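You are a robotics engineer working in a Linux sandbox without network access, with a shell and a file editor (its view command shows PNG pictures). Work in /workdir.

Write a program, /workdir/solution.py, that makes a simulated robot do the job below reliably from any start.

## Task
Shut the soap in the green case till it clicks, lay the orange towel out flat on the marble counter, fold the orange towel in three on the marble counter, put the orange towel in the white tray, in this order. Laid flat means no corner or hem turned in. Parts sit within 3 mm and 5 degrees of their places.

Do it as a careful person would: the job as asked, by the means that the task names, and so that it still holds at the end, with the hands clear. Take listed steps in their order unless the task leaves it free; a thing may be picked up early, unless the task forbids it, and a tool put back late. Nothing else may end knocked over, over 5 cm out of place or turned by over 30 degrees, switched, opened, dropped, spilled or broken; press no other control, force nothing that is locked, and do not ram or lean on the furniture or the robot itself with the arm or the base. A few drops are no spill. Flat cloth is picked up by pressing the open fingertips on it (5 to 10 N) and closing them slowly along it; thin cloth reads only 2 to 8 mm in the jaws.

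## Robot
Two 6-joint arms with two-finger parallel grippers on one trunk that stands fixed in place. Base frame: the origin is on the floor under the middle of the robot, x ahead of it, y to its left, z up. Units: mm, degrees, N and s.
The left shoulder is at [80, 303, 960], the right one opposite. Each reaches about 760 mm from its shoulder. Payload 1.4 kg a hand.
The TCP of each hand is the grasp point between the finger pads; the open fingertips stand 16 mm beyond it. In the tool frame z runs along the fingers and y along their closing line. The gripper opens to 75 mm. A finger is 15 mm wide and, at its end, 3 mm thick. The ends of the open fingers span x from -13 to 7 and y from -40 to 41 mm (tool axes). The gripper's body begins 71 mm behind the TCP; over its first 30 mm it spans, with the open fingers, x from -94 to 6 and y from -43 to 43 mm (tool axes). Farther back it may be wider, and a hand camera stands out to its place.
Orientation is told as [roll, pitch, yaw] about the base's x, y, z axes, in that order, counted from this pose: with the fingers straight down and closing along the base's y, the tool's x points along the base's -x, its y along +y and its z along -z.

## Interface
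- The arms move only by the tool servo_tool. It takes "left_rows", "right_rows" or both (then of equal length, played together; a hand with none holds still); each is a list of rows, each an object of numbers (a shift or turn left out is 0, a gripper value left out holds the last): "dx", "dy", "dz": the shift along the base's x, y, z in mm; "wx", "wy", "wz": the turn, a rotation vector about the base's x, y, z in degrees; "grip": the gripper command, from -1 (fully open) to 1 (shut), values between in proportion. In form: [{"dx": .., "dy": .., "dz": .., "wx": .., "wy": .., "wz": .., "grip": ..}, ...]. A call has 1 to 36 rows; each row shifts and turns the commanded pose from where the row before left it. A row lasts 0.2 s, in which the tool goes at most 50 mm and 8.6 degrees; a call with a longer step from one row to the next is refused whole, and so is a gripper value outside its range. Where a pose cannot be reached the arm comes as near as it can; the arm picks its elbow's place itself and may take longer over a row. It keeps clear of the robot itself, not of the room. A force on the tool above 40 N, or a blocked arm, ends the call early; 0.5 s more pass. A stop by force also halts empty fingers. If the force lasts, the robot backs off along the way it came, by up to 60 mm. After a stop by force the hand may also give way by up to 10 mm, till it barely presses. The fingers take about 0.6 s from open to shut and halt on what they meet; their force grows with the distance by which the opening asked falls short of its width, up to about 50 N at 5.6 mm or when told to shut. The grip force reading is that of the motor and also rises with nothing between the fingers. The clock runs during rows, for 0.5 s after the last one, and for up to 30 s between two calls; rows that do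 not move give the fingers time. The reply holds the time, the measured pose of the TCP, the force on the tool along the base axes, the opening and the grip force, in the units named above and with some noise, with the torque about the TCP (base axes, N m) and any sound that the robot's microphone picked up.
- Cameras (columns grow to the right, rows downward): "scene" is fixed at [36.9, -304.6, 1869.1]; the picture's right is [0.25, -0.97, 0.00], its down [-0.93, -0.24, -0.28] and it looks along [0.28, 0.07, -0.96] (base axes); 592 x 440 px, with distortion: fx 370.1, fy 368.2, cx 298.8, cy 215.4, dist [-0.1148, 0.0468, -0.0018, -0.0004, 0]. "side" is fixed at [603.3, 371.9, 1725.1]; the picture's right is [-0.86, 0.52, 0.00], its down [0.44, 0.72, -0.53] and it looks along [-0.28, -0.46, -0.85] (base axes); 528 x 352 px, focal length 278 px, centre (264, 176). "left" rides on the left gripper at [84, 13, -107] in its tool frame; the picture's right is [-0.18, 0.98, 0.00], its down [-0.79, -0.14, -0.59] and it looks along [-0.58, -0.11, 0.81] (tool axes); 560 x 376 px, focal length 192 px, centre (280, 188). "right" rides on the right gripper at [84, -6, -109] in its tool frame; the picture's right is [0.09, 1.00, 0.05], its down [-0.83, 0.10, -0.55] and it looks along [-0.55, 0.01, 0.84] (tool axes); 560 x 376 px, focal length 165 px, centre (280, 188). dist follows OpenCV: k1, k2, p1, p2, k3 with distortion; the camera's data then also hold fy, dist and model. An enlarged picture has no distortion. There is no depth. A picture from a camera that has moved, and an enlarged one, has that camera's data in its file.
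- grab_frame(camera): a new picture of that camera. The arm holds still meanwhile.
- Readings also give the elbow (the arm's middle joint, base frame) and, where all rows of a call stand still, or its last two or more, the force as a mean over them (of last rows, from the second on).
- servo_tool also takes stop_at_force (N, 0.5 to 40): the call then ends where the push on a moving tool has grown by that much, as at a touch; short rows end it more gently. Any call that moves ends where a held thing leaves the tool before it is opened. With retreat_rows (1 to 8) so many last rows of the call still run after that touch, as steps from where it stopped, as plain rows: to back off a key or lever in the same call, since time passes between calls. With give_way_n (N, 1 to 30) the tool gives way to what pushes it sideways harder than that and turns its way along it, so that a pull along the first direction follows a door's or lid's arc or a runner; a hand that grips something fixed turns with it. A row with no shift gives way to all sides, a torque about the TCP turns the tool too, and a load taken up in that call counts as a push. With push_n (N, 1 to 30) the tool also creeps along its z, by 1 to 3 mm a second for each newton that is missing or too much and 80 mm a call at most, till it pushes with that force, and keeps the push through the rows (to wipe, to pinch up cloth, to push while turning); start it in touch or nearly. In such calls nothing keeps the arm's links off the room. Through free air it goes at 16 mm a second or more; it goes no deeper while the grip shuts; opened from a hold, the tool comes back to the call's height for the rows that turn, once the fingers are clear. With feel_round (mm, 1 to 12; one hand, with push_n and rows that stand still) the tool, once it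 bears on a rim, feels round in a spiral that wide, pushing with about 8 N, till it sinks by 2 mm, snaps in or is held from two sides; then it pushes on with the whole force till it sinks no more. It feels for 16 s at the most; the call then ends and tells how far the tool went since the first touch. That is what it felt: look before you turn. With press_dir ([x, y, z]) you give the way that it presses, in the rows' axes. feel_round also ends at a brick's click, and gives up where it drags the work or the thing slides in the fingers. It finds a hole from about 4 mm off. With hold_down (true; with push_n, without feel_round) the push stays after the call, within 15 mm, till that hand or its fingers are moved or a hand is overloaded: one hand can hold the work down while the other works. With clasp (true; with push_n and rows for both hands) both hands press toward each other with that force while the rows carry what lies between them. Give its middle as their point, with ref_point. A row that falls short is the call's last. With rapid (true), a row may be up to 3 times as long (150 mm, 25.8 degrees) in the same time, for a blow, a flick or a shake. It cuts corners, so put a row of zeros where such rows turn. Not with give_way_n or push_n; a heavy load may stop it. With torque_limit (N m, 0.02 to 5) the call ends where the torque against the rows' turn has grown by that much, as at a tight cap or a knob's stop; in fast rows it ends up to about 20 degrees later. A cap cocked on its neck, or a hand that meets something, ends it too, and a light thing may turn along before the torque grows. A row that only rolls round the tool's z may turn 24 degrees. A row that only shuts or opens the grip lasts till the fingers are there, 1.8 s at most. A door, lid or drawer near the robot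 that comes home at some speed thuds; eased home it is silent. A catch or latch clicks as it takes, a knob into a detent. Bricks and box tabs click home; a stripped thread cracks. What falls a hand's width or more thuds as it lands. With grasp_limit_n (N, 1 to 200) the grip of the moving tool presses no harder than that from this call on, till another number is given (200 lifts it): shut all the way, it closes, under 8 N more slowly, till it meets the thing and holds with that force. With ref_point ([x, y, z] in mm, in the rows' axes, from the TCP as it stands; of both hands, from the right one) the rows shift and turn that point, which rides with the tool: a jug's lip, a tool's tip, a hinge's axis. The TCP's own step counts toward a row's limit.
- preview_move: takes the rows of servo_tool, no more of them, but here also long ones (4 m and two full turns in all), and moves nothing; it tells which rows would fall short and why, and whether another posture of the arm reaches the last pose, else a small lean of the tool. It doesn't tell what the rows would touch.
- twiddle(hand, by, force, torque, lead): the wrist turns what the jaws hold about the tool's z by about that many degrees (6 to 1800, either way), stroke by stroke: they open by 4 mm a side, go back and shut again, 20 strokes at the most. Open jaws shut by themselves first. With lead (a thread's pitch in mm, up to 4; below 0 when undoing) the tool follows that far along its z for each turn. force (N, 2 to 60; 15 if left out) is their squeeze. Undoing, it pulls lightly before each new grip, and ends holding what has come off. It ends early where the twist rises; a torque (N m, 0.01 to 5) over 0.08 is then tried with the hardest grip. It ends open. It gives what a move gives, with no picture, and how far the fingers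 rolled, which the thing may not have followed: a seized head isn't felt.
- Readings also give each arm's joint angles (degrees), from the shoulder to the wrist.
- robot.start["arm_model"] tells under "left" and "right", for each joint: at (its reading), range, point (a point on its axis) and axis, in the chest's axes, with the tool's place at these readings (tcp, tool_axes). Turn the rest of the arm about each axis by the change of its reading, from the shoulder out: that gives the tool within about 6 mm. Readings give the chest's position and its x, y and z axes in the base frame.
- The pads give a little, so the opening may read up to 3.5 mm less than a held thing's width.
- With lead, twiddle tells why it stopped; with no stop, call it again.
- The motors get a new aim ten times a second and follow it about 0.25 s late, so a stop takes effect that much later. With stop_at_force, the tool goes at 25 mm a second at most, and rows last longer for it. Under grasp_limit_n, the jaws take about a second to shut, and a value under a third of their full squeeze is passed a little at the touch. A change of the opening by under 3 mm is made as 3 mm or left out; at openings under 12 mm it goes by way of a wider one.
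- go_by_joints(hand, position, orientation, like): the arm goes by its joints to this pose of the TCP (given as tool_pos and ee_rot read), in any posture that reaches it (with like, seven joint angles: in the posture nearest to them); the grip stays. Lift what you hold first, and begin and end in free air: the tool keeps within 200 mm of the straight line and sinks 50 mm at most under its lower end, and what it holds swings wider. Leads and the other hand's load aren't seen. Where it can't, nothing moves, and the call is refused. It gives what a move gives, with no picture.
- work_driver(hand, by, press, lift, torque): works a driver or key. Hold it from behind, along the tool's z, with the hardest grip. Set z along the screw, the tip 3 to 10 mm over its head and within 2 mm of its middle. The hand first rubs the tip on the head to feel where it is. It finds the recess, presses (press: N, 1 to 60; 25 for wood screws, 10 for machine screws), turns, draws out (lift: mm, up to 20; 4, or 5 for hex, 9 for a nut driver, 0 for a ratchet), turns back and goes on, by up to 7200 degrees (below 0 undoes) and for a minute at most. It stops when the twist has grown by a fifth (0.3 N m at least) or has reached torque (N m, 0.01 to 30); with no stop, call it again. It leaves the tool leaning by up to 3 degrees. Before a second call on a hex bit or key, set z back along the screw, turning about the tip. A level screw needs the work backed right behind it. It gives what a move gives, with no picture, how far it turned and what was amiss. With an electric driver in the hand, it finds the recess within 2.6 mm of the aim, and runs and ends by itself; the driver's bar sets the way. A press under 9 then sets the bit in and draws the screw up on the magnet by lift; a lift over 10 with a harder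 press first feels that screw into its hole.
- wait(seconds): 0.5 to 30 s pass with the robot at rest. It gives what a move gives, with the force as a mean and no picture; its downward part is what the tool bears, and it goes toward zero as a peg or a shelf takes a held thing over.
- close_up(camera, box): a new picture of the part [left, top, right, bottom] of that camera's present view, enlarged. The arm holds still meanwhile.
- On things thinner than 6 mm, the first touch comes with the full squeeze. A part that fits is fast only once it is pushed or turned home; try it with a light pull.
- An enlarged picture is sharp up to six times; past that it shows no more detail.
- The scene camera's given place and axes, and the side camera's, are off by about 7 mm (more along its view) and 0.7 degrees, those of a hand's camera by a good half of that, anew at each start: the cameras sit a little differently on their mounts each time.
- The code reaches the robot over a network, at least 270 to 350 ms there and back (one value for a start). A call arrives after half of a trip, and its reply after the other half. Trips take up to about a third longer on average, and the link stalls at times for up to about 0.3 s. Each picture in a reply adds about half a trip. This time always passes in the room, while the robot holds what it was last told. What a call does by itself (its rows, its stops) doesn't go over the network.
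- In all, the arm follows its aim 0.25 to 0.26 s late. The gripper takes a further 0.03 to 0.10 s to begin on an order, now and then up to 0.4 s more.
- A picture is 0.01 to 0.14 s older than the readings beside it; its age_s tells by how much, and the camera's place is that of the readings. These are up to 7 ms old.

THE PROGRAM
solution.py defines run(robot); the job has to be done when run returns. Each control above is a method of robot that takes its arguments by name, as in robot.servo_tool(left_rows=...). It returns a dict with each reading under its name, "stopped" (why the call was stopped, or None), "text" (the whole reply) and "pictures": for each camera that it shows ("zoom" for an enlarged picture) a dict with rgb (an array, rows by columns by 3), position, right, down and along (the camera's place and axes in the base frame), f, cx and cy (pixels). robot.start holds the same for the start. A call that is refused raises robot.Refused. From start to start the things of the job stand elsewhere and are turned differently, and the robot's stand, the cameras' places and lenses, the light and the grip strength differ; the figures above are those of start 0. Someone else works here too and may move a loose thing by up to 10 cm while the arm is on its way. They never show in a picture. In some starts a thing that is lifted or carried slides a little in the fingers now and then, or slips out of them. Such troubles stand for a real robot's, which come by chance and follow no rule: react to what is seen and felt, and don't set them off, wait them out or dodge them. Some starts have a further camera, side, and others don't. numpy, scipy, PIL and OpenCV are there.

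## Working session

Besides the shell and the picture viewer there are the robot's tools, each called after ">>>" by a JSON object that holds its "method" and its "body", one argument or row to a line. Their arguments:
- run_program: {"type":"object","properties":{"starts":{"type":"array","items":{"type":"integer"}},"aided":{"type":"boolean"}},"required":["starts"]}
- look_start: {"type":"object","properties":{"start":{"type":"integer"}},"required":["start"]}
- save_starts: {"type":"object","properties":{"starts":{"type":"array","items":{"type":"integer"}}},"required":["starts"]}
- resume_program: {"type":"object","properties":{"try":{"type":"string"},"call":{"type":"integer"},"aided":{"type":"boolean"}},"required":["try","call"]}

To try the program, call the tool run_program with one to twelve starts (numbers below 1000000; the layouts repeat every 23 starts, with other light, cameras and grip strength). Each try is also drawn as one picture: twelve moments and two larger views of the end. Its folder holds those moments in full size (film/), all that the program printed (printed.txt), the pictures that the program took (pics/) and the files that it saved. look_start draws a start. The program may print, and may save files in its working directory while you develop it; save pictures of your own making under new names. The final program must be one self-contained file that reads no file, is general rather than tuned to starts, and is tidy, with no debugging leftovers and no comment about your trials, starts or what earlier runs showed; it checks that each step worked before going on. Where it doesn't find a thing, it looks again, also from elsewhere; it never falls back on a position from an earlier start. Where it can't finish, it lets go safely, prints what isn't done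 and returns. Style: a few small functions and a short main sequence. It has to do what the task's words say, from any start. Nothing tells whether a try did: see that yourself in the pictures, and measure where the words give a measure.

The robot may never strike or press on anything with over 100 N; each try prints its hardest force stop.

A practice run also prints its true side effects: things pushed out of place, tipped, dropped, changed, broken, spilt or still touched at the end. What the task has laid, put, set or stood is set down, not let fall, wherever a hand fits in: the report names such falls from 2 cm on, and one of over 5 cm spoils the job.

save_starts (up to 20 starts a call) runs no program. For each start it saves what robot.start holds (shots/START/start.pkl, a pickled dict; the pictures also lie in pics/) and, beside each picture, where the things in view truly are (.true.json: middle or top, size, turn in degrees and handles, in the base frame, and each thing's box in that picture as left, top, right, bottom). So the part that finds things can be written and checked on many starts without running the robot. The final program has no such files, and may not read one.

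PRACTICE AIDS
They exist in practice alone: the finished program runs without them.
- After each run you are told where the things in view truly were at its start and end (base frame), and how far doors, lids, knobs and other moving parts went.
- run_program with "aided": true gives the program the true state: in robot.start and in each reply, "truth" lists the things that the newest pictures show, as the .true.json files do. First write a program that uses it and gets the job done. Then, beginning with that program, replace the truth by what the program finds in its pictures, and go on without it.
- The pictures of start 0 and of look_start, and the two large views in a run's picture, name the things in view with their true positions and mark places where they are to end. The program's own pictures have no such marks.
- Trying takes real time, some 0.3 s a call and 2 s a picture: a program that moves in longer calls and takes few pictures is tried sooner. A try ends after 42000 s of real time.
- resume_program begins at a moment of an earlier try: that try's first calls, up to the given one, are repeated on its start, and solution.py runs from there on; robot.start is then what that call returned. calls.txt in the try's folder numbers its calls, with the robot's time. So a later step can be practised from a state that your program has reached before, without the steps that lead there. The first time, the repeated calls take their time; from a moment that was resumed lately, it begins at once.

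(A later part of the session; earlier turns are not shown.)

```bash
cd /workdir && mkdir -p dev v && cat > dev/sheet.py <<'E'
import pickle,cv2,numpy as np,sys
def load(s): return pickle.load(open(f'/workdir/shots/{s}/start.pkl','rb'))
if __name__=='__main__':
    for k in range(4):
        ims=[]
        for s in range(k*6,k*6+6):
            im=load(s)['pictures']['scene']['rgb'][:,:,::-1].copy()
            im=cv2.resize(im,(592,440))
            cv2.putText(im,str(s),(5,430),0,1,(0,0,255),2)
            ims.append(im)
        cv2.imwrite(f'v/sheet{k}.png',np.vstack([np.hstack(ims[:3]),np.hstack(ims[3:])]))
E
python3 dev/sheet.py; python3 -c "
import pickle,json
for s in range(40):
    d=pickle.load(open(f'shots/{s}/start.pkl','rb'))
    print('==',s,{c:(p['rgb'].shape[:2],p['f']) for c,p in d['pictures'].items()}, d['pictures']['scene']['position'], d['left_tool_pos'],d['right_tool_pos'])
    if s>24: continue
    T={}
    for c in d['pictures']:
        for t in json.load(open(f'shots/{s}/pics/000_{c}.true.json'))['things']:
            T[t['name']+('T' if 'top' in t else '')]=t
    for n,t in T.items():
        if n=='white trayT': continue
        print('   ',n,t.get('centre',t.get('top')),t.get('size',''),t.get('yaw',''),t.get('tilt',''),t.get('lies_open',''))
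"
```

```text
== 0 {'scene': ((440, 592), 370.1), 'right': ((376, 560), 164.9), 'left': ((376, 560), 191.9), 'side': ((352, 528), 277.7)} [  36.9 -304.6 1869.1] [314.4, 353.1, 987.2] [248.0, -305.5, 1031.1]
    green soap case [474.0, -38.0, 777.0] [56.0, 84.0, 18.0] 76.0 0 
    small soap cake [371.0, -26.0, 779.0] [36.0, 62.0, 22.0] 22.0 0 
    soap case lid [587.0, -108.0, 776.0] [56.0, 84.0, 20.0] 137.0 6 
    orange towel [462.0, -630.0, 781.0]    0.33
    marble counterT [494.0, -35.0, 762.0] [1320.0, 314.0] -94.0  
    white tray [528.0, 137.0, 775.0] [305.0, 205.0, 25.0] -4.0 0 
    soap board [484.0, -44.0, 765.0] [240.0, 110.0, 6.0] -3.0 0 
    blue face flannel [697.0, 339.0, 768.0]    0.56
== 1 {'scene': ((440, 592), 441.8), 'right': ((376, 560), 162.1), 'left': ((376, 560), 170.7), 'side': ((352, 528), 386.2)} [ 634.4 -279.1 1884.7] [285.1, 421.7, 983.0] [296.2, -155.4, 985.0]
    green soap case [397.0, 104.0, 773.0] [56.0, 84.0, 18.0] 7.0 0 
    small soap cake [306.0, 69.0, 775.0] [36.0, 62.0, 22.0] 83.0 0 
    soap case lid [517.0, 72.0, 772.0] [56.0, 84.0, 20.0] -123.0 6 
    orange towel [493.0, -447.0, 776.0]    0.33
    marble counterT [404.0, 146.0, 758.0] [1320.0, 314.0] -84.0  
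    white tray [416.0, 310.0, 770.0] [305.0, 205.0, 25.0] 5.0 0 
    tablet [598.0, -210.0, 764.0] [13.0, 13.0, 5.0] -32.0 0 
    blue face flannel [534.0, 552.0, 763.0]    0.56
    tablet counting tray [581.0, -199.0, 763.0] [150.0, 90.0, 10.0] -122.0 0 
    soap board [406.0, 117.0, 761.0] [240.0, 110.0, 6.0] 1.0 0 
    comb [588.0, 367.0, 760.0] [165.0, 35.0, 5.0] -86.0 0 
== 2 {'scene': ((440, 592), 351.6), 'right': ((376, 560), 163.7), 'left': ((376, 560), 176.3), 'side': ((352, 528), 446.0)} [ 244.7  -43.7 1989.2] [243.0, 488.4, 989.5] [261.6, -83.3, 991.3]
    green soap case [408.0, 227.0, 780.0] [56.0, 84.0, 18.0] -20.0 0 
    small soap cake [329.0, 234.0, 781.0] [36.0, 62.0, 22.0] -12.0 0 
    soap case lid [497.0, 213.0, 780.0] [56.0, 84.0, 20.0] -7.0 0 
    orange towel [452.0, -304.0, 783.0]    0.36
    marble counterT [416.0, 264.0, 765.0] [1320.0, 314.0] -87.0  
    white tray [418.0, 451.0, 777.0] [305.0, 205.0, 25.0] 3.0 0 
    tablet [610.0, -149.0, 771.0] [13.0, 13.0, 5.0] 10.0 0 
    soap board [426.0, 216.0, 767.0] [240.0, 110.0, 6.0] -11.0 0 
    tablet counting tray [583.0, -108.0, 769.0] [150.0, 90.0, 10.0] -80.0 0 
    blue face flannel [567.0, 662.0, 770.0]    0.56
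    medicine cup [594.0, -257.0, 785.0] [46.0, 44.0, 40.0] 3.0 0 
    top tablet drawer [393.0, 478.0, 582.0]    
    comb [623.0, 479.0, 767.0] [165.0, 35.0, 5.0] -89.0 0 
== 3 {'scene': ((440, 592), 431.3), 'right': ((376, 560), 191.4), 'left': ((376, 560), 183.6), 'side': ((352, 528), 331.2)} [  83.9 -314.6 1901.5] [315.8, 347.7, 979.0] [313.0, -386.7, 981.9]
    green soap case [393.0, -56.0, 771.0] [56.0, 84.0, 18.0] -36.0 0 
    small soap cake [326.0, -19.0, 773.0] [36.0, 62.0, 22.0] 5.0 0 
    soap case lid [520.0, 1.0, 772.0] [56.0, 84.0, 20.0] -63.0 0 
    orange towel [451.0, -612.0, 774.0]    0.32
    marble counterT [392.0, -6.0, 756.0] [1320.0, 314.0] -87.0  
    white tray [403.0, 177.0, 768.0] [305.0, 205.0, 25.0] 1.0 0 
    blue face flannel [544.0, 392.0, 761.0]    0.56
    tablet counting tray [559.0, -367.0, 761.0] [150.0, 90.0, 10.0] -87.0 0 
    medicine cup [637.0, -523.0, 776.0] [46.0, 44.0, 40.0] 3.0 0 
    comb [588.0, 205.0, 758.0] [165.0, 35.0, 5.0] -89.0 0 
    water jug [621.0, 551.0, 823.0] [151.0, 104.0, 135.0] 23.0 0 
    electric toothbrush [697.0, 411.0, 869.0] [27.0, 27.0, 227.0] -87.0 0 
    denture tablet [483.0, 657.0, 762.0] [23.0, 23.0, 5.0] 3.0 0 
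    tablet crusher [585.0, -157.0, 789.0] [75.0, 210.0, 66.0] -7.0 0 
== 4 {'scene': ((440, 592), 413.3), 'right': ((376, 560), 168.3), 'left': ((376, 560), 152.9), 'side': ((352, 528), 307.9)} [ 225.5 -230.5 1929.8] [303.0, 392.6, 985.2] [314.1, -239.8, 987.8]
    green soap case [467.0, 38.0, 776.0] [56.0, 84.0, 18.0] -2.0 0 
    small soap cake [349.0, 50.0, 778.0] [36.0, 62.0, 22.0] -125.0 0 
    soap case lid [543.0, 27.0, 777.0] [56.0, 84.0, 20.0] 173.0 0 
    orange towel [483.0, -499.0, 780.0]    0.31
    marble counterT [431.0, 62.0, 761.0] [1320.0, 314.0] -84.0  
    white tray [434.0, 235.0, 773.0] [305.0, 205.0, 25.0] 8.0 0 
    blue face flannel [565.0, 466.0, 766.0]    0.56
    tablet counting tray [613.0, -292.0, 766.0] [150.0, 90.0, 10.0] -84.0 0 
    soap board [462.0, 40.0, 764.0] [240.0, 110.0, 6.0] -2.0 0 
    comb [640.0, 284.0, 763.0] [165.0, 35.0, 5.0] -79.0 0 
    water jug [636.0, 627.0, 829.0] [151.0, 104.0, 135.0] 26.0 0 
    medicine cup [629.0, -451.0, 781.0] [46.0, 44.0, 40.0] 6.0 0 
    denture tablet [493.0, 728.0, 768.0] [23.0, 23.0, 5.0] 6.0 0 
    top tablet drawer [442.0, 279.0, 579.0]    
    crusher lever [676.0, 7.0, 905.0]    
== 5 {'scene': ((440, 592), 320.6), 'right': ((376, 560), 157.5), 'left': ((376, 560), 173.9), 'side': ((352, 528), 428.2)} [ 282.1  -45.1 1978.8] [280.8, 436.7, 990.1] [289.4, -164.4, 993.3]
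    green soap case [463.0, 137.0, 782.0] [56.0, 84.0, 18.0] 6.0 0 
    small soap cake [373.0, 161.0, 783.0] [36.0, 62.0, 22.0] -124.0 0 
    soap case lid [558.0, 140.0, 782.0] [56.0, 84.0, 20.0] -164.0 0 
    orange towel [446.0, -393.0, 785.0]    0.33
    marble counterT [483.0, 144.0, 766.0] [1320.0, 314.0] -92.0  
    white tray [509.0, 324.0, 779.0] [305.0, 205.0, 25.0] -4.0 0 
    tablet counting tray [615.0, -221.0, 771.0] [150.0, 90.0, 10.0] -46.0 0 
    soap board [478.0, 122.0, 769.0] [240.0, 110.0, 6.0] -5.0 0 
    tablet [660.0, -239.0, 773.0] [13.0, 13.0, 5.0] 44.0 0 
    medicine cup [608.0, -392.0, 787.0] [46.0, 44.0, 40.0] -2.0 0 
== 6 {'scene': ((440, 592), 367.3), 'right': ((376, 560), 164.9), 'left': ((376, 560), 173.6), 'side': ((352, 528), 289.1)} [ 568.6   79.3 1962.6] [293.6, 158.4, 1018.4] [259.6, -81.7, 990.2]
    green soap case [512.0, 157.0, 778.0] [56.0, 84.0, 18.0] 171.0 7 
    small soap cake [440.0, 147.0, 779.0] [36.0, 62.0, 22.0] -1.0 9 
    soap case lid [633.0, 226.0, 779.0] [56.0, 84.0, 20.0] -53.0 0 
    orange towel [522.0, -370.0, 782.0]    0.35
    marble counterT [528.0, 223.0, 763.0] [1320.0, 314.0] -87.0  
    soap board [545.0, 220.0, 766.0] [240.0, 110.0, 6.0] 6.0 0 
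    white tray [532.0, 398.0, 775.0] [305.0, 205.0, 25.0] 5.0 0 
== 7 {'scene': ((440, 592), 376.4), 'right': ((376, 560), 173.6), 'left': ((376, 560), 178.4), 'side': ((352, 528), 483.6)} [ 307.3  110.9 1963.1] [282.1, 432.6, 987.4] [291.6, -156.8, 990.3]
    green soap case [444.0, 135.0, 779.0] [56.0, 84.0, 18.0] -5.0 0 
    small soap cake [353.0, 107.0, 781.0] [36.0, 62.0, 22.0] 53.0 0 
    soap case lid [522.0, 87.0, 780.0] [56.0, 84.0, 20.0] 174.0 0 
    orange towel [420.0, -437.0, 784.0]    0.31
    marble counterT [462.0, 152.0, 764.0] [1320.0, 314.0] -92.0  
    white tray [482.0, 333.0, 777.0] [305.0, 205.0, 25.0] -2.0 0 
    tablet counting tray [605.0, -222.0, 769.0] [150.0, 90.0, 10.0] -89.0 0 
    soap board [451.0, 143.0, 767.0] [240.0, 110.0, 6.0] -10.0 0 
    medicine cup [573.0, -373.0, 784.0] [46.0, 44.0, 40.0] 25.0 0 
    tablet crusher [610.0, 9.0, 797.0] [75.0, 210.0, 66.0] -24.0 0 
    crusher lever [640.0, 76.0, 908.0]    
    blue face flannel [647.0, 536.0, 770.0]    0.56
    top hearing drawer [457.0, -63.0, 582.0]    
== 8 {'scene': ((440, 592), 429.2), 'right': ((376, 560), 179.9), 'left': ((376, 560), 176.7), 'side': ((352, 528), 420.4)} [ 100.2   17.9 1935.9] [263.1, 463.8, 993.6] [298.8, -146.4, 994.5]
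    green soap case [470.0, 203.0, 783.0] [56.0, 84.0, 18.0] 16.0 0 
    small soap cake [368.0, 134.0, 785.0] [36.0, 62.0, 22.0] -70.0 0 
    soap case lid [556.0, 167.0, 784.0] [56.0, 84.0, 20.0] 14.0 0 
    orange towel [509.0, -360.0, 787.0]    0.33
    marble counterT [472.0, 219.0, 768.0] [1320.0, 314.0] -83.0  
    white tray [465.0, 385.0, 780.0] [305.0, 205.0, 25.0] 8.0 0 
    soap board [467.0, 200.0, 771.0] [240.0, 110.0, 6.0] 12.0 0 
    tablet counting tray [659.0, -135.0, 773.0] [150.0, 90.0, 10.0] -60.0 0 
    tablet [676.0, -125.0, 775.0] [13.0, 13.0, 5.0] 30.0 0 
    blue face flannel [599.0, 626.0, 773.0]    0.56
== 9 {'scene': ((440, 592), 450.5), 'right': ((376, 560), 191.8), 'left': ((376, 560), 184.2), 'side': ((352, 528), 426.6)} [ 366.5 -173.3 1949.7] [293.6, 412.3, 989.6] [296.9, -259.3, 992.2]
    green soap case [417.0, 57.0, 781.0] [56.0, 84.0, 18.0] -83.0 0 
    small soap cake [336.0, 73.0, 783.0] [36.0, 62.0, 22.0] 16.0 0 
    soap case lid [496.0, 115.0, 782.0] [56.0, 84.0, 20.0] -173.0 0 
    orange towel [466.0, -431.0, 785.0]    0.31
    marble counterT [424.0, 113.0, 766.0] [1320.0, 314.0] -85.0  
    white tray [427.0, 284.0, 778.0] [305.0, 205.0, 25.0] 5.0 0 
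    blue face flannel [559.0, 517.0, 771.0]    0.56
    tablet [646.0, -278.0, 773.0] [13.0, 13.0, 5.0] 10.0 0 
    tablet counting tray [618.0, -238.0, 771.0] [150.0, 90.0, 10.0] -80.0 0 
    soap board [413.0, 105.0, 769.0] [240.0, 110.0, 6.0] 7.0 0 
    medicine cup [620.0, -400.0, 786.0] [46.0, 44.0, 40.0] 5.0 0 
== 10 {'scene': ((440, 592), 328.3), 'right': ((376, 560), 177.1), 'left': ((376, 560), 183.2), 'side': ((352, 528), 274.9)} [ 145.2 -204.9 1931.1] [158.3, 536.3, 985.8] [273.8, 25.0, 988.1]
    green soap case [383.0, 395.0, 776.0] [56.0, 84.0, 18.0] 24.0 0 
    small soap cake [309.0, 360.0, 778.0] [36.0, 62.0, 22.0] 130.0 0 
    soap case lid [486.0, 427.0, 777.0] [56.0, 84.0, 20.0] -162.0 0 
    orange towel [430.0, -119.0, 780.0]    0.34
    marble counterT [388.0, 452.0, 761.0] [1320.0, 314.0] -83.0  
    white tray [384.0, 628.0, 774.0] [305.0, 205.0, 25.0] 7.0 0 
    soap board [402.0, 421.0, 764.0] [240.0, 110.0, 6.0] 4.0 0 
    tablet counting tray [565.0, 104.0, 766.0] [150.0, 90.0, 10.0] -136.0 0 
    medicine cup [665.0, -49.0, 781.0] [46.0, 44.0, 40.0] 7.0 0 
== 11 {'scene': ((440, 592), 409.1), 'right': ((376, 560), 189.6), 'left': ((376, 560), 183.2), 'side': ((352, 528), 356.6)} [ 316.  -251.7 1935.5] [289.7, 418.5, 980.9] [315.5, -237.6, 983.1]
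    green soap case [370.0, 134.0, 772.0] [56.0, 84.0, 18.0] -100.0 0 
    small soap cake [291.0, 73.0, 773.0] [36.0, 62.0, 22.0] -21.0 0 
    soap case lid [484.0, 92.0, 772.0] [56.0, 84.0, 20.0] 112.0 0 
    orange towel [355.0, -433.0, 775.0]    0.35
    marble counterT [395.0, 137.0, 757.0] [1320.0, 314.0] -93.0  
    white tray [432.0, 288.0, 769.0] [305.0, 205.0, 25.0] -1.0 0 
    tablet counting tray [520.0, -236.0, 761.0] [150.0, 90.0, 10.0] -122.0 0 
    tablet [527.0, -187.0, 763.0] [13.0, 13.0, 5.0] -32.0 0 
    medicine cup [588.0, -402.0, 777.0] [46.0, 44.0, 40.0] -3.0 0 
    blue face flannel [586.0, 519.0, 762.0]    0.56
    wednesday lid [644.0, -244.0, 780.0]    
    thursday lid [643.0, -272.0, 780.0]    
    tuesday lid [645.0, -216.0, 780.0]    
    friday lid [641.0, -300.0, 780.0]    
== 12 {'scene': ((440, 592), 413.7), 'right': ((376, 560), 152.5), 'left': ((376, 560), 158.4), 'side': ((352, 528), 483.6)} [ 486.7  -55.  1961.3] [273.8, 452.6, 1007.1] [309.3, -130.8, 983.1]
    green soap case [498.0, 165.0, 771.0] [56.0, 84.0, 18.0] 22.0 0 
    small soap cake [404.0, 101.0, 773.0] [36.0, 62.0, 22.0] 138.0 0 
    soap case lid [584.0, 182.0, 772.0] [56.0, 84.0, 20.0] -10.0 0 
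    orange towel [536.0, -387.0, 775.0]    0.33
    marble counterT [498.0, 184.0, 756.0] [1320.0, 314.0] -84.0  
    white tray [499.0, 364.0, 769.0] [305.0, 205.0, 25.0] 7.0 0 
    soap board [507.0, 176.0, 759.0] [240.0, 110.0, 6.0] 11.0 0 
    tablet counting tray [681.0, -170.0, 761.0] [150.0, 90.0, 10.0] -84.0 0 
== 13 {'scene': ((440, 592), 362.4), 'right': ((376, 560), 185.0), 'left': ((376, 560), 152.8), 'side': ((352, 528), 483.6)} [ 237.8 -306.3 1923.6] [256.5, 475.1, 982.9] [306.5, -130.2, 984.7]
    green soap case [385.0, 215.0, 773.0] [56.0, 84.0, 18.0] -7.0 0 
    small soap cake [307.0, 197.0, 775.0] [36.0, 62.0, 22.0] -96.0 0 
    soap case lid [485.0, 198.0, 774.0] [56.0, 84.0, 20.0] 173.0 0 
    orange towel [443.0, -338.0, 776.0]    0.33
    marble counterT [415.0, 237.0, 758.0] [1320.0, 314.0] -86.0  
    white tray [417.0, 397.0, 770.0] [305.0, 205.0, 25.0] 0.0 0 
    tablet counting tray [574.0, -128.0, 763.0] [150.0, 90.0, 10.0] -117.0 0 
    soap board [408.0, 211.0, 761.0] [240.0, 110.0, 6.0] -5.0 0 
    medicine cup [665.0, -279.0, 778.0] [46.0, 44.0, 40.0] 4.0 0 
    blue face flannel [564.0, 636.0, 763.0]    0.56
    tablet crusher [586.0, 91.0, 791.0] [75.0, 210.0, 66.0] -19.0 0 
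    crusher lever [610.0, 161.0, 902.0]    
    comb [627.0, 414.0, 760.0] [165.0, 35.0, 5.0] -90.0 0 
    top tablet drawer [434.0, 453.0, 576.0]    
== 14 {'scene': ((440, 592), 310.7), 'right': ((376, 560), 162.8), 'left': ((376, 560), 153.4), 'side': ((352, 528), 483.6)} [ 379.   208.7 1955.5] [261.6, 467.4, 994.0] [314.2, -118.7, 995.7]
    green soap case [454.0, 216.0, 784.0] [56.0, 84.0, 18.0] 11.0 0 
    small soap cake [338.0, 188.0, 786.0] [36.0, 62.0, 22.0] 102.0 0 
    soap case lid [561.0, 160.0, 783.0] [56.0, 84.0, 20.0] -76.0 6 
    orange towel [509.0, -377.0, 787.0]    0.34
    marble counterT [445.0, 215.0, 769.0] [1320.0, 314.0] -84.0  
    white tray [436.0, 394.0, 781.0] [305.0, 205.0, 25.0] 5.0 0 
    soap board [451.0, 206.0, 772.0] [240.0, 110.0, 6.0] 0.0 0 
    tablet counting tray [626.0, -140.0, 774.0] [150.0, 90.0, 10.0] -84.0 0 
    blue face flannel [580.0, 619.0, 774.0]    0.56
    medicine cup [642.0, -299.0, 789.0] [46.0, 44.0, 40.0] 6.0 0 
    comb [636.0, 384.0, 771.0] [165.0, 35.0, 5.0] -85.0 0 
== 15 {'scene': ((440, 592), 432.8), 'right': ((376, 560), 170.2), 'left': ((376, 560), 182.0), 'side': ((352, 528), 275.3)} [ 224.8  -10.3 1925.7] [288.5, 420.3, 990.7] [331.8, -215.6, 992.6]
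    green soap case [574.0, 48.0, 780.0] [56.0, 84.0, 18.0] -23.0 0 
    small soap cake [467.0, 81.0, 782.0] [36.0, 62.0, 22.0] 156.0 0 
    soap case lid [705.0, 98.0, 781.0] [56.0, 84.0, 20.0] -174.0 11 
    orange towel [628.0, -482.0, 784.0]    0.33
    marble counterT [582.0, 95.0, 765.0] [1320.0, 314.0] -88.0  
    white tray [597.0, 275.0, 778.0] [305.0, 205.0, 25.0] 4.0 0 
== 16 {'scene': ((440, 592), 393.7), 'right': ((376, 560), 190.2), 'left': ((376, 560), 160.2), 'side': ((352, 528), 483.6)} [ 350.5 -327.2 1941.8] [278.8, 438.9, 996.0] [282.2, -178.4, 998.1]
    green soap case [364.0, 154.0, 787.0] [56.0, 84.0, 18.0] -8.0 0 
    small soap cake [296.0, 140.0, 788.0] [36.0, 62.0, 22.0] -1.0 0 
    soap case lid [513.0, 139.0, 786.0] [56.0, 84.0, 20.0] -161.0 6 
    orange towel [414.0, -433.0, 790.0]    0.32
    marble counterT [385.0, 164.0, 772.0] [1320.0, 314.0] -87.0  
    white tray [396.0, 340.0, 784.0] [305.0, 205.0, 25.0] 4.0 0 
    tablet counting tray [543.0, -199.0, 776.0] [150.0, 90.0, 10.0] -90.0 0 
    blue face flannel [540.0, 561.0, 777.0]    0.56
    soap board [385.0, 154.0, 774.0] [240.0, 110.0, 6.0] 3.0 0 
    medicine cup [625.0, -356.0, 792.0] [46.0, 44.0, 40.0] 3.0 0 
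    comb [597.0, 376.0, 774.0] [165.0, 35.0, 5.0] -81.0 0 
    top tablet drawer [340.0, 377.0, 589.0]    
    friday lid [339.0, 395.0, 569.0]    
    saturday lid [339.0, 367.0, 569.0]    
== 17 {'scene': ((440, 592), 452.0), 'right': ((376, 560), 186.6), 'left': ((376, 560), 177.9), 'side': ((352, 528), 401.1)} [  28.7  -67.5 1940. ] [241.7, 488.4, 988.8] [262.2, -82.2, 991.1]
    green soap case [401.0, 270.0, 780.0] [56.0, 84.0, 18.0] -1.0 0 
    small soap cake [333.0, 204.0, 781.0] [36.0, 62.0, 22.0] 0.0 0 
    soap case lid [489.0, 183.0, 780.0] [56.0, 84.0, 20.0] 54.0 0 
    orange towel [466.0, -336.0, 783.0]    0.35
    marble counterT [422.0, 266.0, 765.0] [1320.0, 314.0] -86.0  
    white tray [428.0, 435.0, 777.0] [305.0, 205.0, 25.0] 3.0 0 
    soap board [419.0, 237.0, 767.0] [240.0, 110.0, 6.0] -5.0 0 
    tablet counting tray [588.0, -100.0, 769.0] [150.0, 90.0, 10.0] -62.0 0 
    comb [614.0, 480.0, 767.0] [165.0, 35.0, 5.0] -88.0 0 
    blue face flannel [567.0, 667.0, 770.0]    0.56
    medicine cup [606.0, -252.0, 785.0] [46.0, 44.0, 40.0] 4.0 0 
    top tablet drawer [413.0, 481.0, 582.0]    
== 18 {'scene': ((440, 592), 404.2), 'right': ((376, 560), 159.4), 'left': ((376, 560), 154.8), 'side': ((352, 528), 278.2)} [ 565.5 -249.2 1952.6] [258.9, 472.6, 996.0] [309.2, -124.6, 997.9]
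    green soap case [516.0, 222.0, 785.0] [56.0, 84.0, 18.0] 84.0 0 
    small soap cake [376.0, 182.0, 787.0] [36.0, 62.0, 22.0] 155.0 0 
    soap case lid [620.0, 187.0, 786.0] [56.0, 84.0, 20.0] -12.0 0 
    orange towel [434.0, -369.0, 790.0]    0.33
    marble counterT [502.0, 227.0, 770.0] [1320.0, 314.0] -93.0  
    white tray [540.0, 388.0, 783.0] [305.0, 205.0, 25.0] -7.0 0 
    tablet counting tray [628.0, -151.0, 775.0] [150.0, 90.0, 10.0] -93.0 0 
    medicine cup [620.0, -311.0, 790.0] [46.0, 44.0, 40.0] -3.0 0 
    soap board [502.0, 203.0, 773.0] [240.0, 110.0, 6.0] -14.0 0 
== 19 {'scene': ((440, 592), 400.3), 'right': ((376, 560), 160.8), 'left': ((376, 560), 155.6), 'side': ((352, 528), 286.8)} [ 155.8 -220.3 1951.5] [284.4, 426.1, 996.4] [326.0, -221.2, 997.8]
    green soap case [365.0, 50.0, 783.0] [56.0, 84.0, 18.0] -63.0 4 
    small soap cake [342.0, 144.0, 788.0] [36.0, 62.0, 22.0] -29.0 0 
    soap case lid [543.0, 111.0, 787.0] [56.0, 84.0, 20.0] -142.0 0 
    orange towel [476.0, -445.0, 790.0]    0.35
    marble counterT [437.0, 149.0, 771.0] [1320.0, 314.0] -85.0  
    white tray [452.0, 331.0, 783.0] [305.0, 205.0, 25.0] 5.0 0 
    tablet counting tray [622.0, -208.0, 776.0] [150.0, 90.0, 10.0] -67.0 0 
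    blue face flannel [575.0, 552.0, 776.0]    0.56
    medicine cup [630.0, -366.0, 791.0] [46.0, 44.0, 40.0] 5.0 0 
    soap board [445.0, 138.0, 774.0] [240.0, 110.0, 6.0] -1.0 0 
    comb [625.0, 366.0, 773.0] [165.0, 35.0, 5.0] -87.0 0 
    top tablet drawer [381.0, 360.0, 589.0]    
    tuesday lid [292.0, 453.0, 568.0]    
    monday lid [288.0, 481.0, 568.0]    
    sunday lid [285.0, 509.0, 568.0]    
== 20 {'scene': ((440, 592), 366.0), 'right': ((376, 560), 174.8), 'left': ((376, 560), 184.4), 'side': ((352, 528), 483.6)} [ 295.3 -353.2 1942.4] [297.8, 399.7, 987.8] [320.9, -229.1, 990.7]
    green soap case [362.0, 72.0, 779.0] [56.0, 84.0, 18.0] 21.0 0 
    small soap cake [303.0, 35.0, 781.0] [36.0, 62.0, 22.0] -153.0 0 
    soap case lid [483.0, 55.0, 780.0] [56.0, 84.0, 20.0] 153.0 0 
    orange towel [336.0, -479.0, 781.0]    0.38
    marble counterT [394.0, 114.0, 764.0] [1320.0, 314.0] -94.0  
    white tray [432.0, 292.0, 776.0] [305.0, 205.0, 25.0] -4.0 0 
    tablet counting tray [509.0, -254.0, 769.0] [150.0, 90.0, 10.0] -93.0 0 
    medicine cup [500.0, -425.0, 784.0] [46.0, 44.0, 40.0] -4.0 0 
    tuesday lid [633.0, -247.0, 787.0]    
    wednesday lid [631.0, -275.0, 787.0]    
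    monday lid [635.0, -219.0, 787.0]    
    thursday lid [628.0, -303.0, 787.0]    
    sunday lid [637.0, -191.0, 787.0]    
    soap board [382.0, 72.0, 767.0] [240.0, 110.0, 6.0] 6.0 0 
    friday lid [626.0, -331.0, 787.0]    
== 21 {'scene': ((440, 592), 333.7), 'right': ((376, 560), 180.8), 'left': ((376, 560), 158.7), 'side': ((352, 528), 320.2)} [ 278.  -147.8 1962.3] [155.7, 538.0, 1024.1] [399.1, -296.2, 884.6]
    green soap case [402.0, 562.0, 783.0] [56.0, 84.0, 18.0] -177.0 0 
    small soap cake [321.0, 584.0, 785.0] [36.0, 62.0, 22.0] 158.0 0 
    soap case lid [501.0, 583.0, 784.0] [56.0, 84.0, 20.0] -99.0 0 
    orange towel [417.0, 54.0, 788.0]    0.33
    marble counterT [413.0, 610.0, 768.0] [1320.0, 314.0] -89.0  
    grey face flannel [423.0, -175.0, 774.0]    0.55
    hair clip jaw [537.0, -404.0, 780.0]    
    hair clip [548.0, -409.0, 781.0] [56.0, 16.0, 26.0] -113.0 0 
    scrunchie [623.0, -335.0, 779.0] [80.0, 80.0, 21.0] -67.0 0 
    water thermometer [577.0, -95.0, 775.0] [178.0, 26.0, 14.0] -89.0 0 
    hot roller [745.0, -412.0, 802.0] [30.0, 29.0, 68.0] 1.0 0 
    soap board [413.0, 580.0, 771.0] [240.0, 110.0, 6.0] -14.0 0 
    cough syrup bottle cap [728.0, -133.0, 887.0] [32.0, 32.0, 16.0] -89.0 0 
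    cough syrup bottle [728.0, -133.0, 830.0] [50.0, 50.0, 123.0] -89.0 0 
== 22 {'scene': ((440, 592), 339.7), 'right': ((376, 560), 175.4), 'left': ((376, 560), 181.1), 'side': ((352, 528), 332.7)} [ 268.5 -122.4 1989.8] [242.8, 488.0, 998.0] [266.6, -75.4, 999.1]
    green soap case [554.0, 258.0, 786.0] [56.0, 84.0, 18.0] -15.0 0 
    small soap cake [458.0, 219.0, 788.0] [36.0, 62.0, 22.0] 10.0 0 
    soap case lid [633.0, 237.0, 787.0] [56.0, 84.0, 20.0] -172.0 0 
    orange towel [494.0, -276.0, 791.0]    0.32
    marble counterT [550.0, 270.0, 771.0] [1320.0, 314.0] -96.0  
    white tray [578.0, 439.0, 784.0] [305.0, 205.0, 25.0] -10.0 0 
    tablet counting tray [652.0, -124.0, 776.0] [150.0, 90.0, 10.0] -65.0 0 
    soap board [553.0, 255.0, 774.0] [240.0, 110.0, 6.0] -9.0 0 
== 23 {'scene': ((440, 592), 414.4), 'right': ((376, 560), 176.4), 'left': ((376, 560), 164.7), 'side': ((352, 528), 392.0)} [ 584.9 -272.6 1912. ] [316.1, 350.3, 995.7] [316.6, -423.0, 996.9]
    green soap case [474.0, -38.0, 785.0] [56.0, 84.0, 18.0] 76.0 0 
    small soap cake [371.0, -26.0, 787.0] [36.0, 62.0, 22.0] 22.0 0 
    soap case lid [587.0, -108.0, 784.0] [56.0, 84.0, 20.0] 137.0 6 
    orange towel [462.0, -630.0, 788.0]    0.33
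    marble counterT [494.0, -35.0, 770.0] [1320.0, 314.0] -94.0  
    tablet [632.0, -417.0, 777.0] [13.0, 13.0, 5.0] -4.0 0 
    tablet counting tray [612.0, -416.0, 775.0] [150.0, 90.0, 10.0] -94.0 0 
    white tray [528.0, 137.0, 782.0] [305.0, 205.0, 25.0] -4.0 0 
    medicine cup [669.0, -581.0, 790.0] [46.0, 44.0, 40.0] -4.0 0 
    blue face flannel [697.0, 339.0, 775.0]    0.56
== 24 {'scene': ((440, 592), 330.7), 'right': ((376, 560), 166.9), 'left': ((376, 560), 178.7), 'side': ((352, 528), 422.9)} [ 176.6 -160.2 1947.3] [252.9, 473.9, 984.2] [311.6, -121.5, 985.7]
    green soap case [386.0, 204.0, 773.0] [56.0, 84.0, 18.0] 7.0 0 
    small soap cake [295.0, 169.0, 775.0] [36.0, 62.0, 22.0] 83.0 0 
    soap case lid [507.0, 172.0, 773.0] [56.0, 84.0, 20.0] -123.0 6 
    orange towel [482.0, -347.0, 777.0]    0.33
    marble counterT [393.0, 246.0, 758.0] [1320.0, 314.0] -84.0  
    white tray [405.0, 410.0, 771.0] [305.0, 205.0, 25.0] 5.0 0 
    tablet [625.0, -120.0, 765.0] [13.0, 13.0, 5.0] 61.0 0 
    tablet counting tray [576.0, -116.0, 763.0] [150.0, 90.0, 10.0] -29.0 0 
    soap board [395.0, 216.0, 761.0] [240.0, 110.0, 6.0] 1.0 0 
    comb [577.0, 467.0, 761.0] [165.0, 35.0, 5.0] -86.0 0 
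    blue face flannel [524.0, 651.0, 764.0]    0.56
    medicine cup [644.0, -264.0, 778.0] [46.0, 44.0, 40.0] 23.0 0 
    top tablet drawer [344.0, 457.0, 576.0]    
== 25 {'scene': ((440, 592), 414.6), 'right': ((376, 560), 191.9), 'left': ((376, 560), 159.5), 'side': ((352, 528), 483.6)} [ 419.9  -44.7 1994.8] [244.6, 485.7, 996.6] [265.7, -71.2, 998.3]
== 26 {'scene': ((440, 592), 535.9), 'right': ((376, 560), 191.2), 'left': ((376, 560), 190.7), 'side': ((352, 528), 295.2)} [ 104.   -37.8 2282.4] [262.4, 459.4, 1021.6] [309.1, -124.7, 995.4]
== 27 {'scene': ((440, 592), 423.8), 'right': ((376, 560), 160.2), 'left': ((376, 560), 178.2), 'side': ((352, 528), 393.3)} [ 465.7 -201.4 1933.3] [295.3, 408.9, 988.3] [313.1, -241.0, 990.6]
== 28 {'scene': ((440, 592), 426.7), 'right': ((376, 560), 157.3), 'left': ((376, 560), 179.5), 'side': ((352, 528), 323.5)} [ 449.7 -282.7 1957. ] [279.1, 437.0, 994.5] [290.7, -163.3, 997.9]
== 29 {'scene': ((440, 592), 321.6), 'right': ((376, 560), 177.7), 'left': ((376, 560), 153.9), 'side': ((352, 528), 366.9)} [ 566.7  250.2 1873.2] [297.5, 405.1, 992.1] [310.0, -244.2, 994.3]
== 30 {'scene': ((440, 592), 548.1), 'right': ((376, 560), 178.1), 'left': ((376, 560), 153.1), 'side': ((352, 528), 450.4)} [ -61.3 -512.7 2199.4] [307.2, 303.7, 998.4] [297.6, -406.7, 998.3]
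== 31 {'scene': ((440, 592), 341.4), 'right': ((376, 560), 183.0), 'left': ((376, 560), 166.2), 'side': ((352, 528), 363.3)} [ 472.1  273.  1900.2] [282.4, 436.4, 992.1] [290.9, -163.0, 993.9]
== 32 {'scene': ((440, 592), 394.8), 'right': ((376, 560), 171.7), 'left': ((376, 560), 165.0), 'side': ((352, 528), 441.4)} [ 167.4   38.6 1939.5] [294.7, 410.5, 995.9] [282.4, -176.3, 997.7]
== 33 {'scene': ((440, 592), 405.6), 'right': ((376, 560), 174.3), 'left': ((376, 560), 172.0), 'side': ((352, 528), 451.1)} [ 227.    26.2 1993.7] [255.4, 385.5, 980.8] [272.6, 1.3, 983.1]
== 34 {'scene': ((440, 592), 422.4), 'right': ((376, 560), 159.9), 'left': ((376, 560), 187.1), 'side': ((352, 528), 433.5)} [ 565.1 -227.7 1912.5] [289.5, 418.5, 996.7] [326.2, -222.2, 1029.5]
== 35 {'scene': ((440, 592), 426.7), 'right': ((376, 560), 177.1), 'left': ((376, 560), 169.9), 'side': ((352, 528), 387.7)} [  59.9 -201.1 1923.6] [259.1, 471.4, 994.4] [264.8, -74.8, 1016.9]
== 36 {'scene': ((440, 592), 431.8), 'right': ((376, 560), 164.6), 'left': ((376, 560), 164.6), 'side': ((352, 528), 404.3)} [ 169.3  -75.2 1953.9] [272.2, 454.3, 1015.9] [287.0, -170.5, 997.2]
== 37 {'scene': ((440, 592), 368.4), 'right': ((376, 560), 181.5), 'left': ((376, 560), 179.1), 'side': ((352, 528), 483.6)} [ 234.7  114.  1964.5] [263.3, 466.0, 992.5] [314.2, -116.4, 993.8]
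== 38 {'scene': ((440, 592), 389.1), 'right': ((376, 560), 166.1), 'left': ((376, 560), 170.7), 'side': ((352, 528), 291.4)} [2.4940e+02 7.0000e-01 1.9205e+03] [302.7, 396.6, 987.7] [317.5, -236.0, 989.5]
== 39 {'scene': ((440, 592), 432.9), 'right': ((376, 560), 160.6), 'left': ((376, 560), 153.0), 'side': ((352, 528), 416.7)} [ -15.1 -101.7 1935.6] [281.9, 438.9, 1027.4] [288.7, -165.7, 993.8]
```

View /workdir/v/sheet0.png

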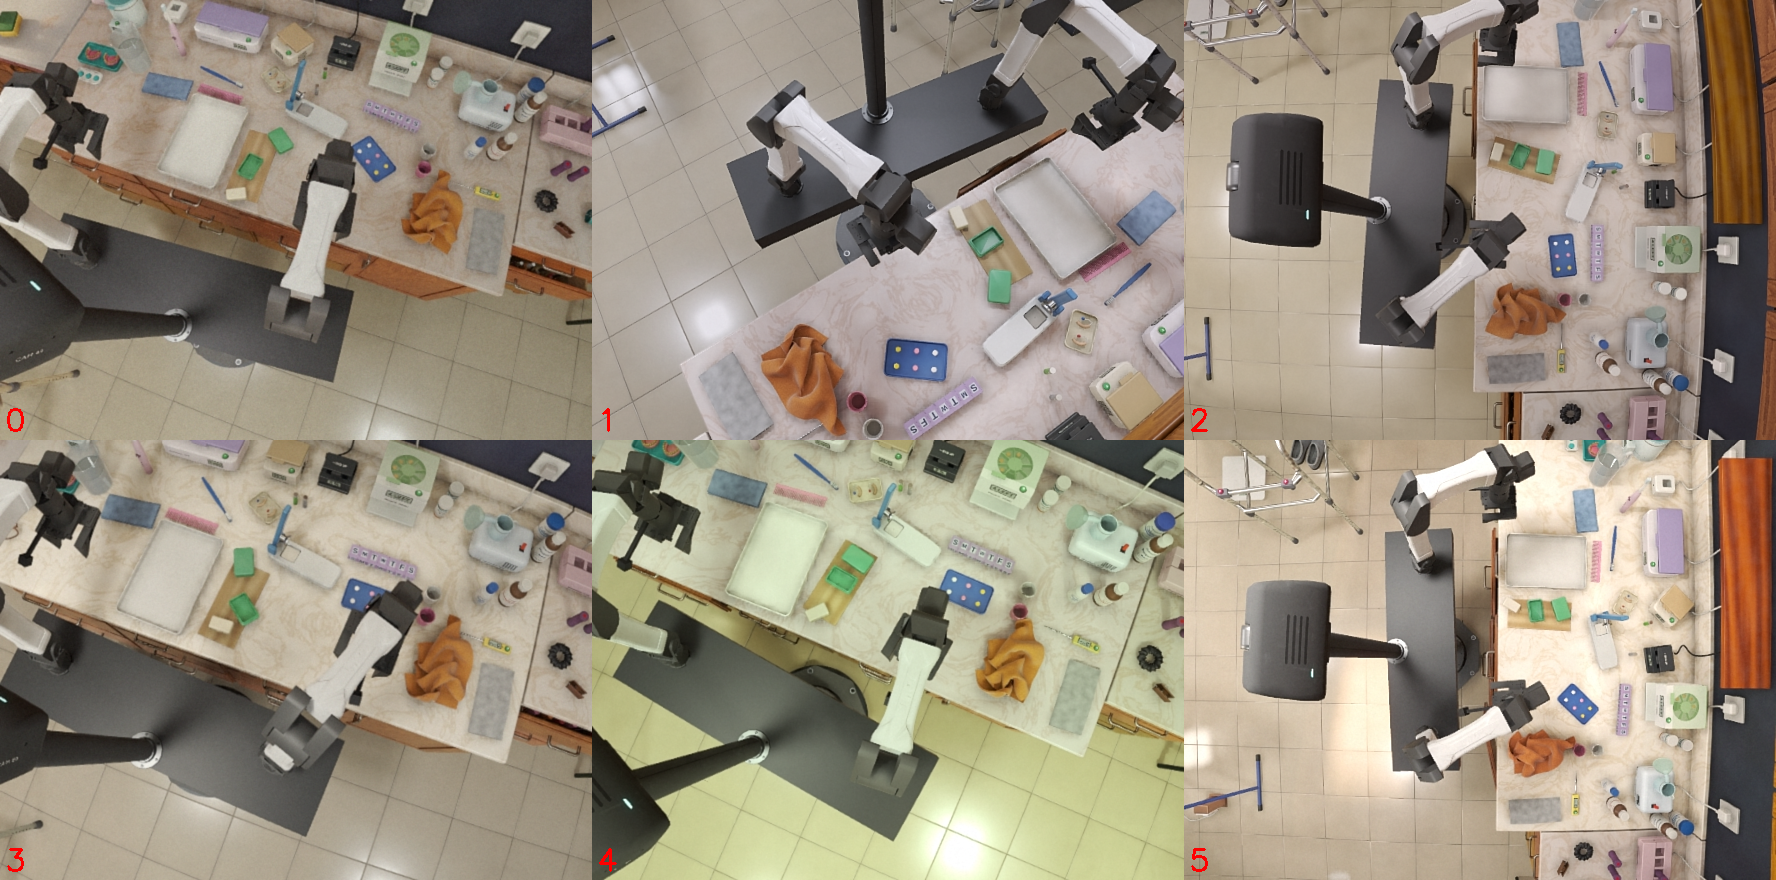

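```bash
cd /workdir && cat > dev/geo.py <<'E'
import pickle,cv2,numpy as np,json
def load(s): return pickle.load(open(f'/workdir/shots/{s}/start.pkl','rb'))
def truth(s):
    T={}
    for c in ('scene','left','right','side'):
        try: L=json.load(open(f'/workdir/shots/{s}/pics/000_{c}.true.json'))['things']
        except FileNotFoundError: continue
        for t in L: T[t['name']+('T' if 'top' in t else '')]=t
    return T
def project(c,P):
    d=np.asarray(P,float)-c['position']
    z=d@c['along'];x=d@c['right']/z;y=d@c['down']/z
    if 'dist' in c:
        k1,k2,p1,p2,k3=c['dist'];r=x*x+y*y;g=1+k1*r+k2*r*r+k3*r**3
        x,y=x*g+2*p1*x*y+p2*(r+2*x*x),y*g+p1*(r+2*y*y)+2*p2*x*y
    return np.stack([c['f']*x+c['cx'],c.get('fy',c['f'])*y+c['cy']],-1)
def top(c,z,x0,x1,y0,y1,mm):
    X,Y=np.meshgrid(np.arange(x1,x0,-mm),np.arange(y1,y0,-mm),indexing='ij')
    uv=project(c,np.stack([X,Y,X*0+z],-1)).astype('f4')
    return cv2.remap(c['rgb'],uv[...,0]-.5,uv[...,1]-.5,cv2.INTER_CUBIC)
E
cat > dev/sheet2.py <<'E'
from geo import *
for k in range(2):
    ims=[]
    for s in range(k*12,k*12+12):
        d=load(s);T=truth(s)
        im=top(d['pictures']['scene'],T['marble counterT']['top'][2],0,850,-850,950,3)[:,:,::-1].copy()
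        for y in(303,-303): cv2.circle(im,(int((950-y)/3),int((850-80)/3)),5,(0,0,255),-1)
        cv2.putText(im,str(s),(5,30),0,1,(0,0,255),2);ims.append(im)
    cv2.imwrite(f'../v/sheet{k}.png',np.vstack([np.hstack(ims[i:i+3]) for i in range(0,12,3)]))
print({(c,p.get('model')) for s in range(40) for c,p in load(s)['pictures'].items()})
for s in range(0,40,3):
    print(s,[(c,p.get('model'),p.get('dist')) for c,p in load(s)['pictures'].items() if 'dist' in p])
E
cd dev && python3 sheet2.py
```

```text
{('scene', 'radial'), ('side', None), ('right', None), ('left', None)}
0 [('scene', 'radial', array([-0.1148,  0.0468, -0.0018, -0.0004,  0.    ]))]
3 [('scene', 'radial', array([-0.1458,  0.0156,  0.0012, -0.0013,  0.    ]))]
6 [('scene', 'radial', array([-0.0677,  0.0006,  0.0017, -0.0003,  0.    ]))]
9 [('scene', 'radial', array([-0.1181,  0.0301, -0.0004, -0.0003,  0.    ]))]
12 [('scene', 'radial', array([-0.0812,  0.0168, -0.0002,  0.0008,  0.    ]))]
15 [('scene', 'radial', array([-1.093e-01,  3.830e-02,  1.000e-03,  1.000e-04,  0.000e+00]))]
18 [('scene', 'radial', array([-0.0728,  0.0181,  0.0008, -0.0009,  0.    ]))]
21 [('scene', 'radial', array([-0.1047,  0.0282,  0.0009,  0.0022,  0.    ]))]
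24 [('scene', 'radial', array([-0.1122,  0.0229,  0.0006,  0.0005,  0.    ]))]
27 [('scene', 'radial', array([-0.082 ,  0.0042,  0.0001,  0.0017,  0.    ]))]
30 [('scene', 'radial', array([-0.0949,  0.0191, -0.0028, -0.0011,  0.    ]))]
33 [('scene', 'radial', array([-0.1346,  0.0392,  0.0007, -0.0004,  0.    ]))]
36 [('scene', 'radial', array([-0.1298,  0.0325,  0.0004,  0.001 ,  0.    ]))]
39 [('scene', 'radial', array([-1.388e-01,  2.610e-02, -6.000e-04, -1.000e-04,  0.000e+00]))]
```

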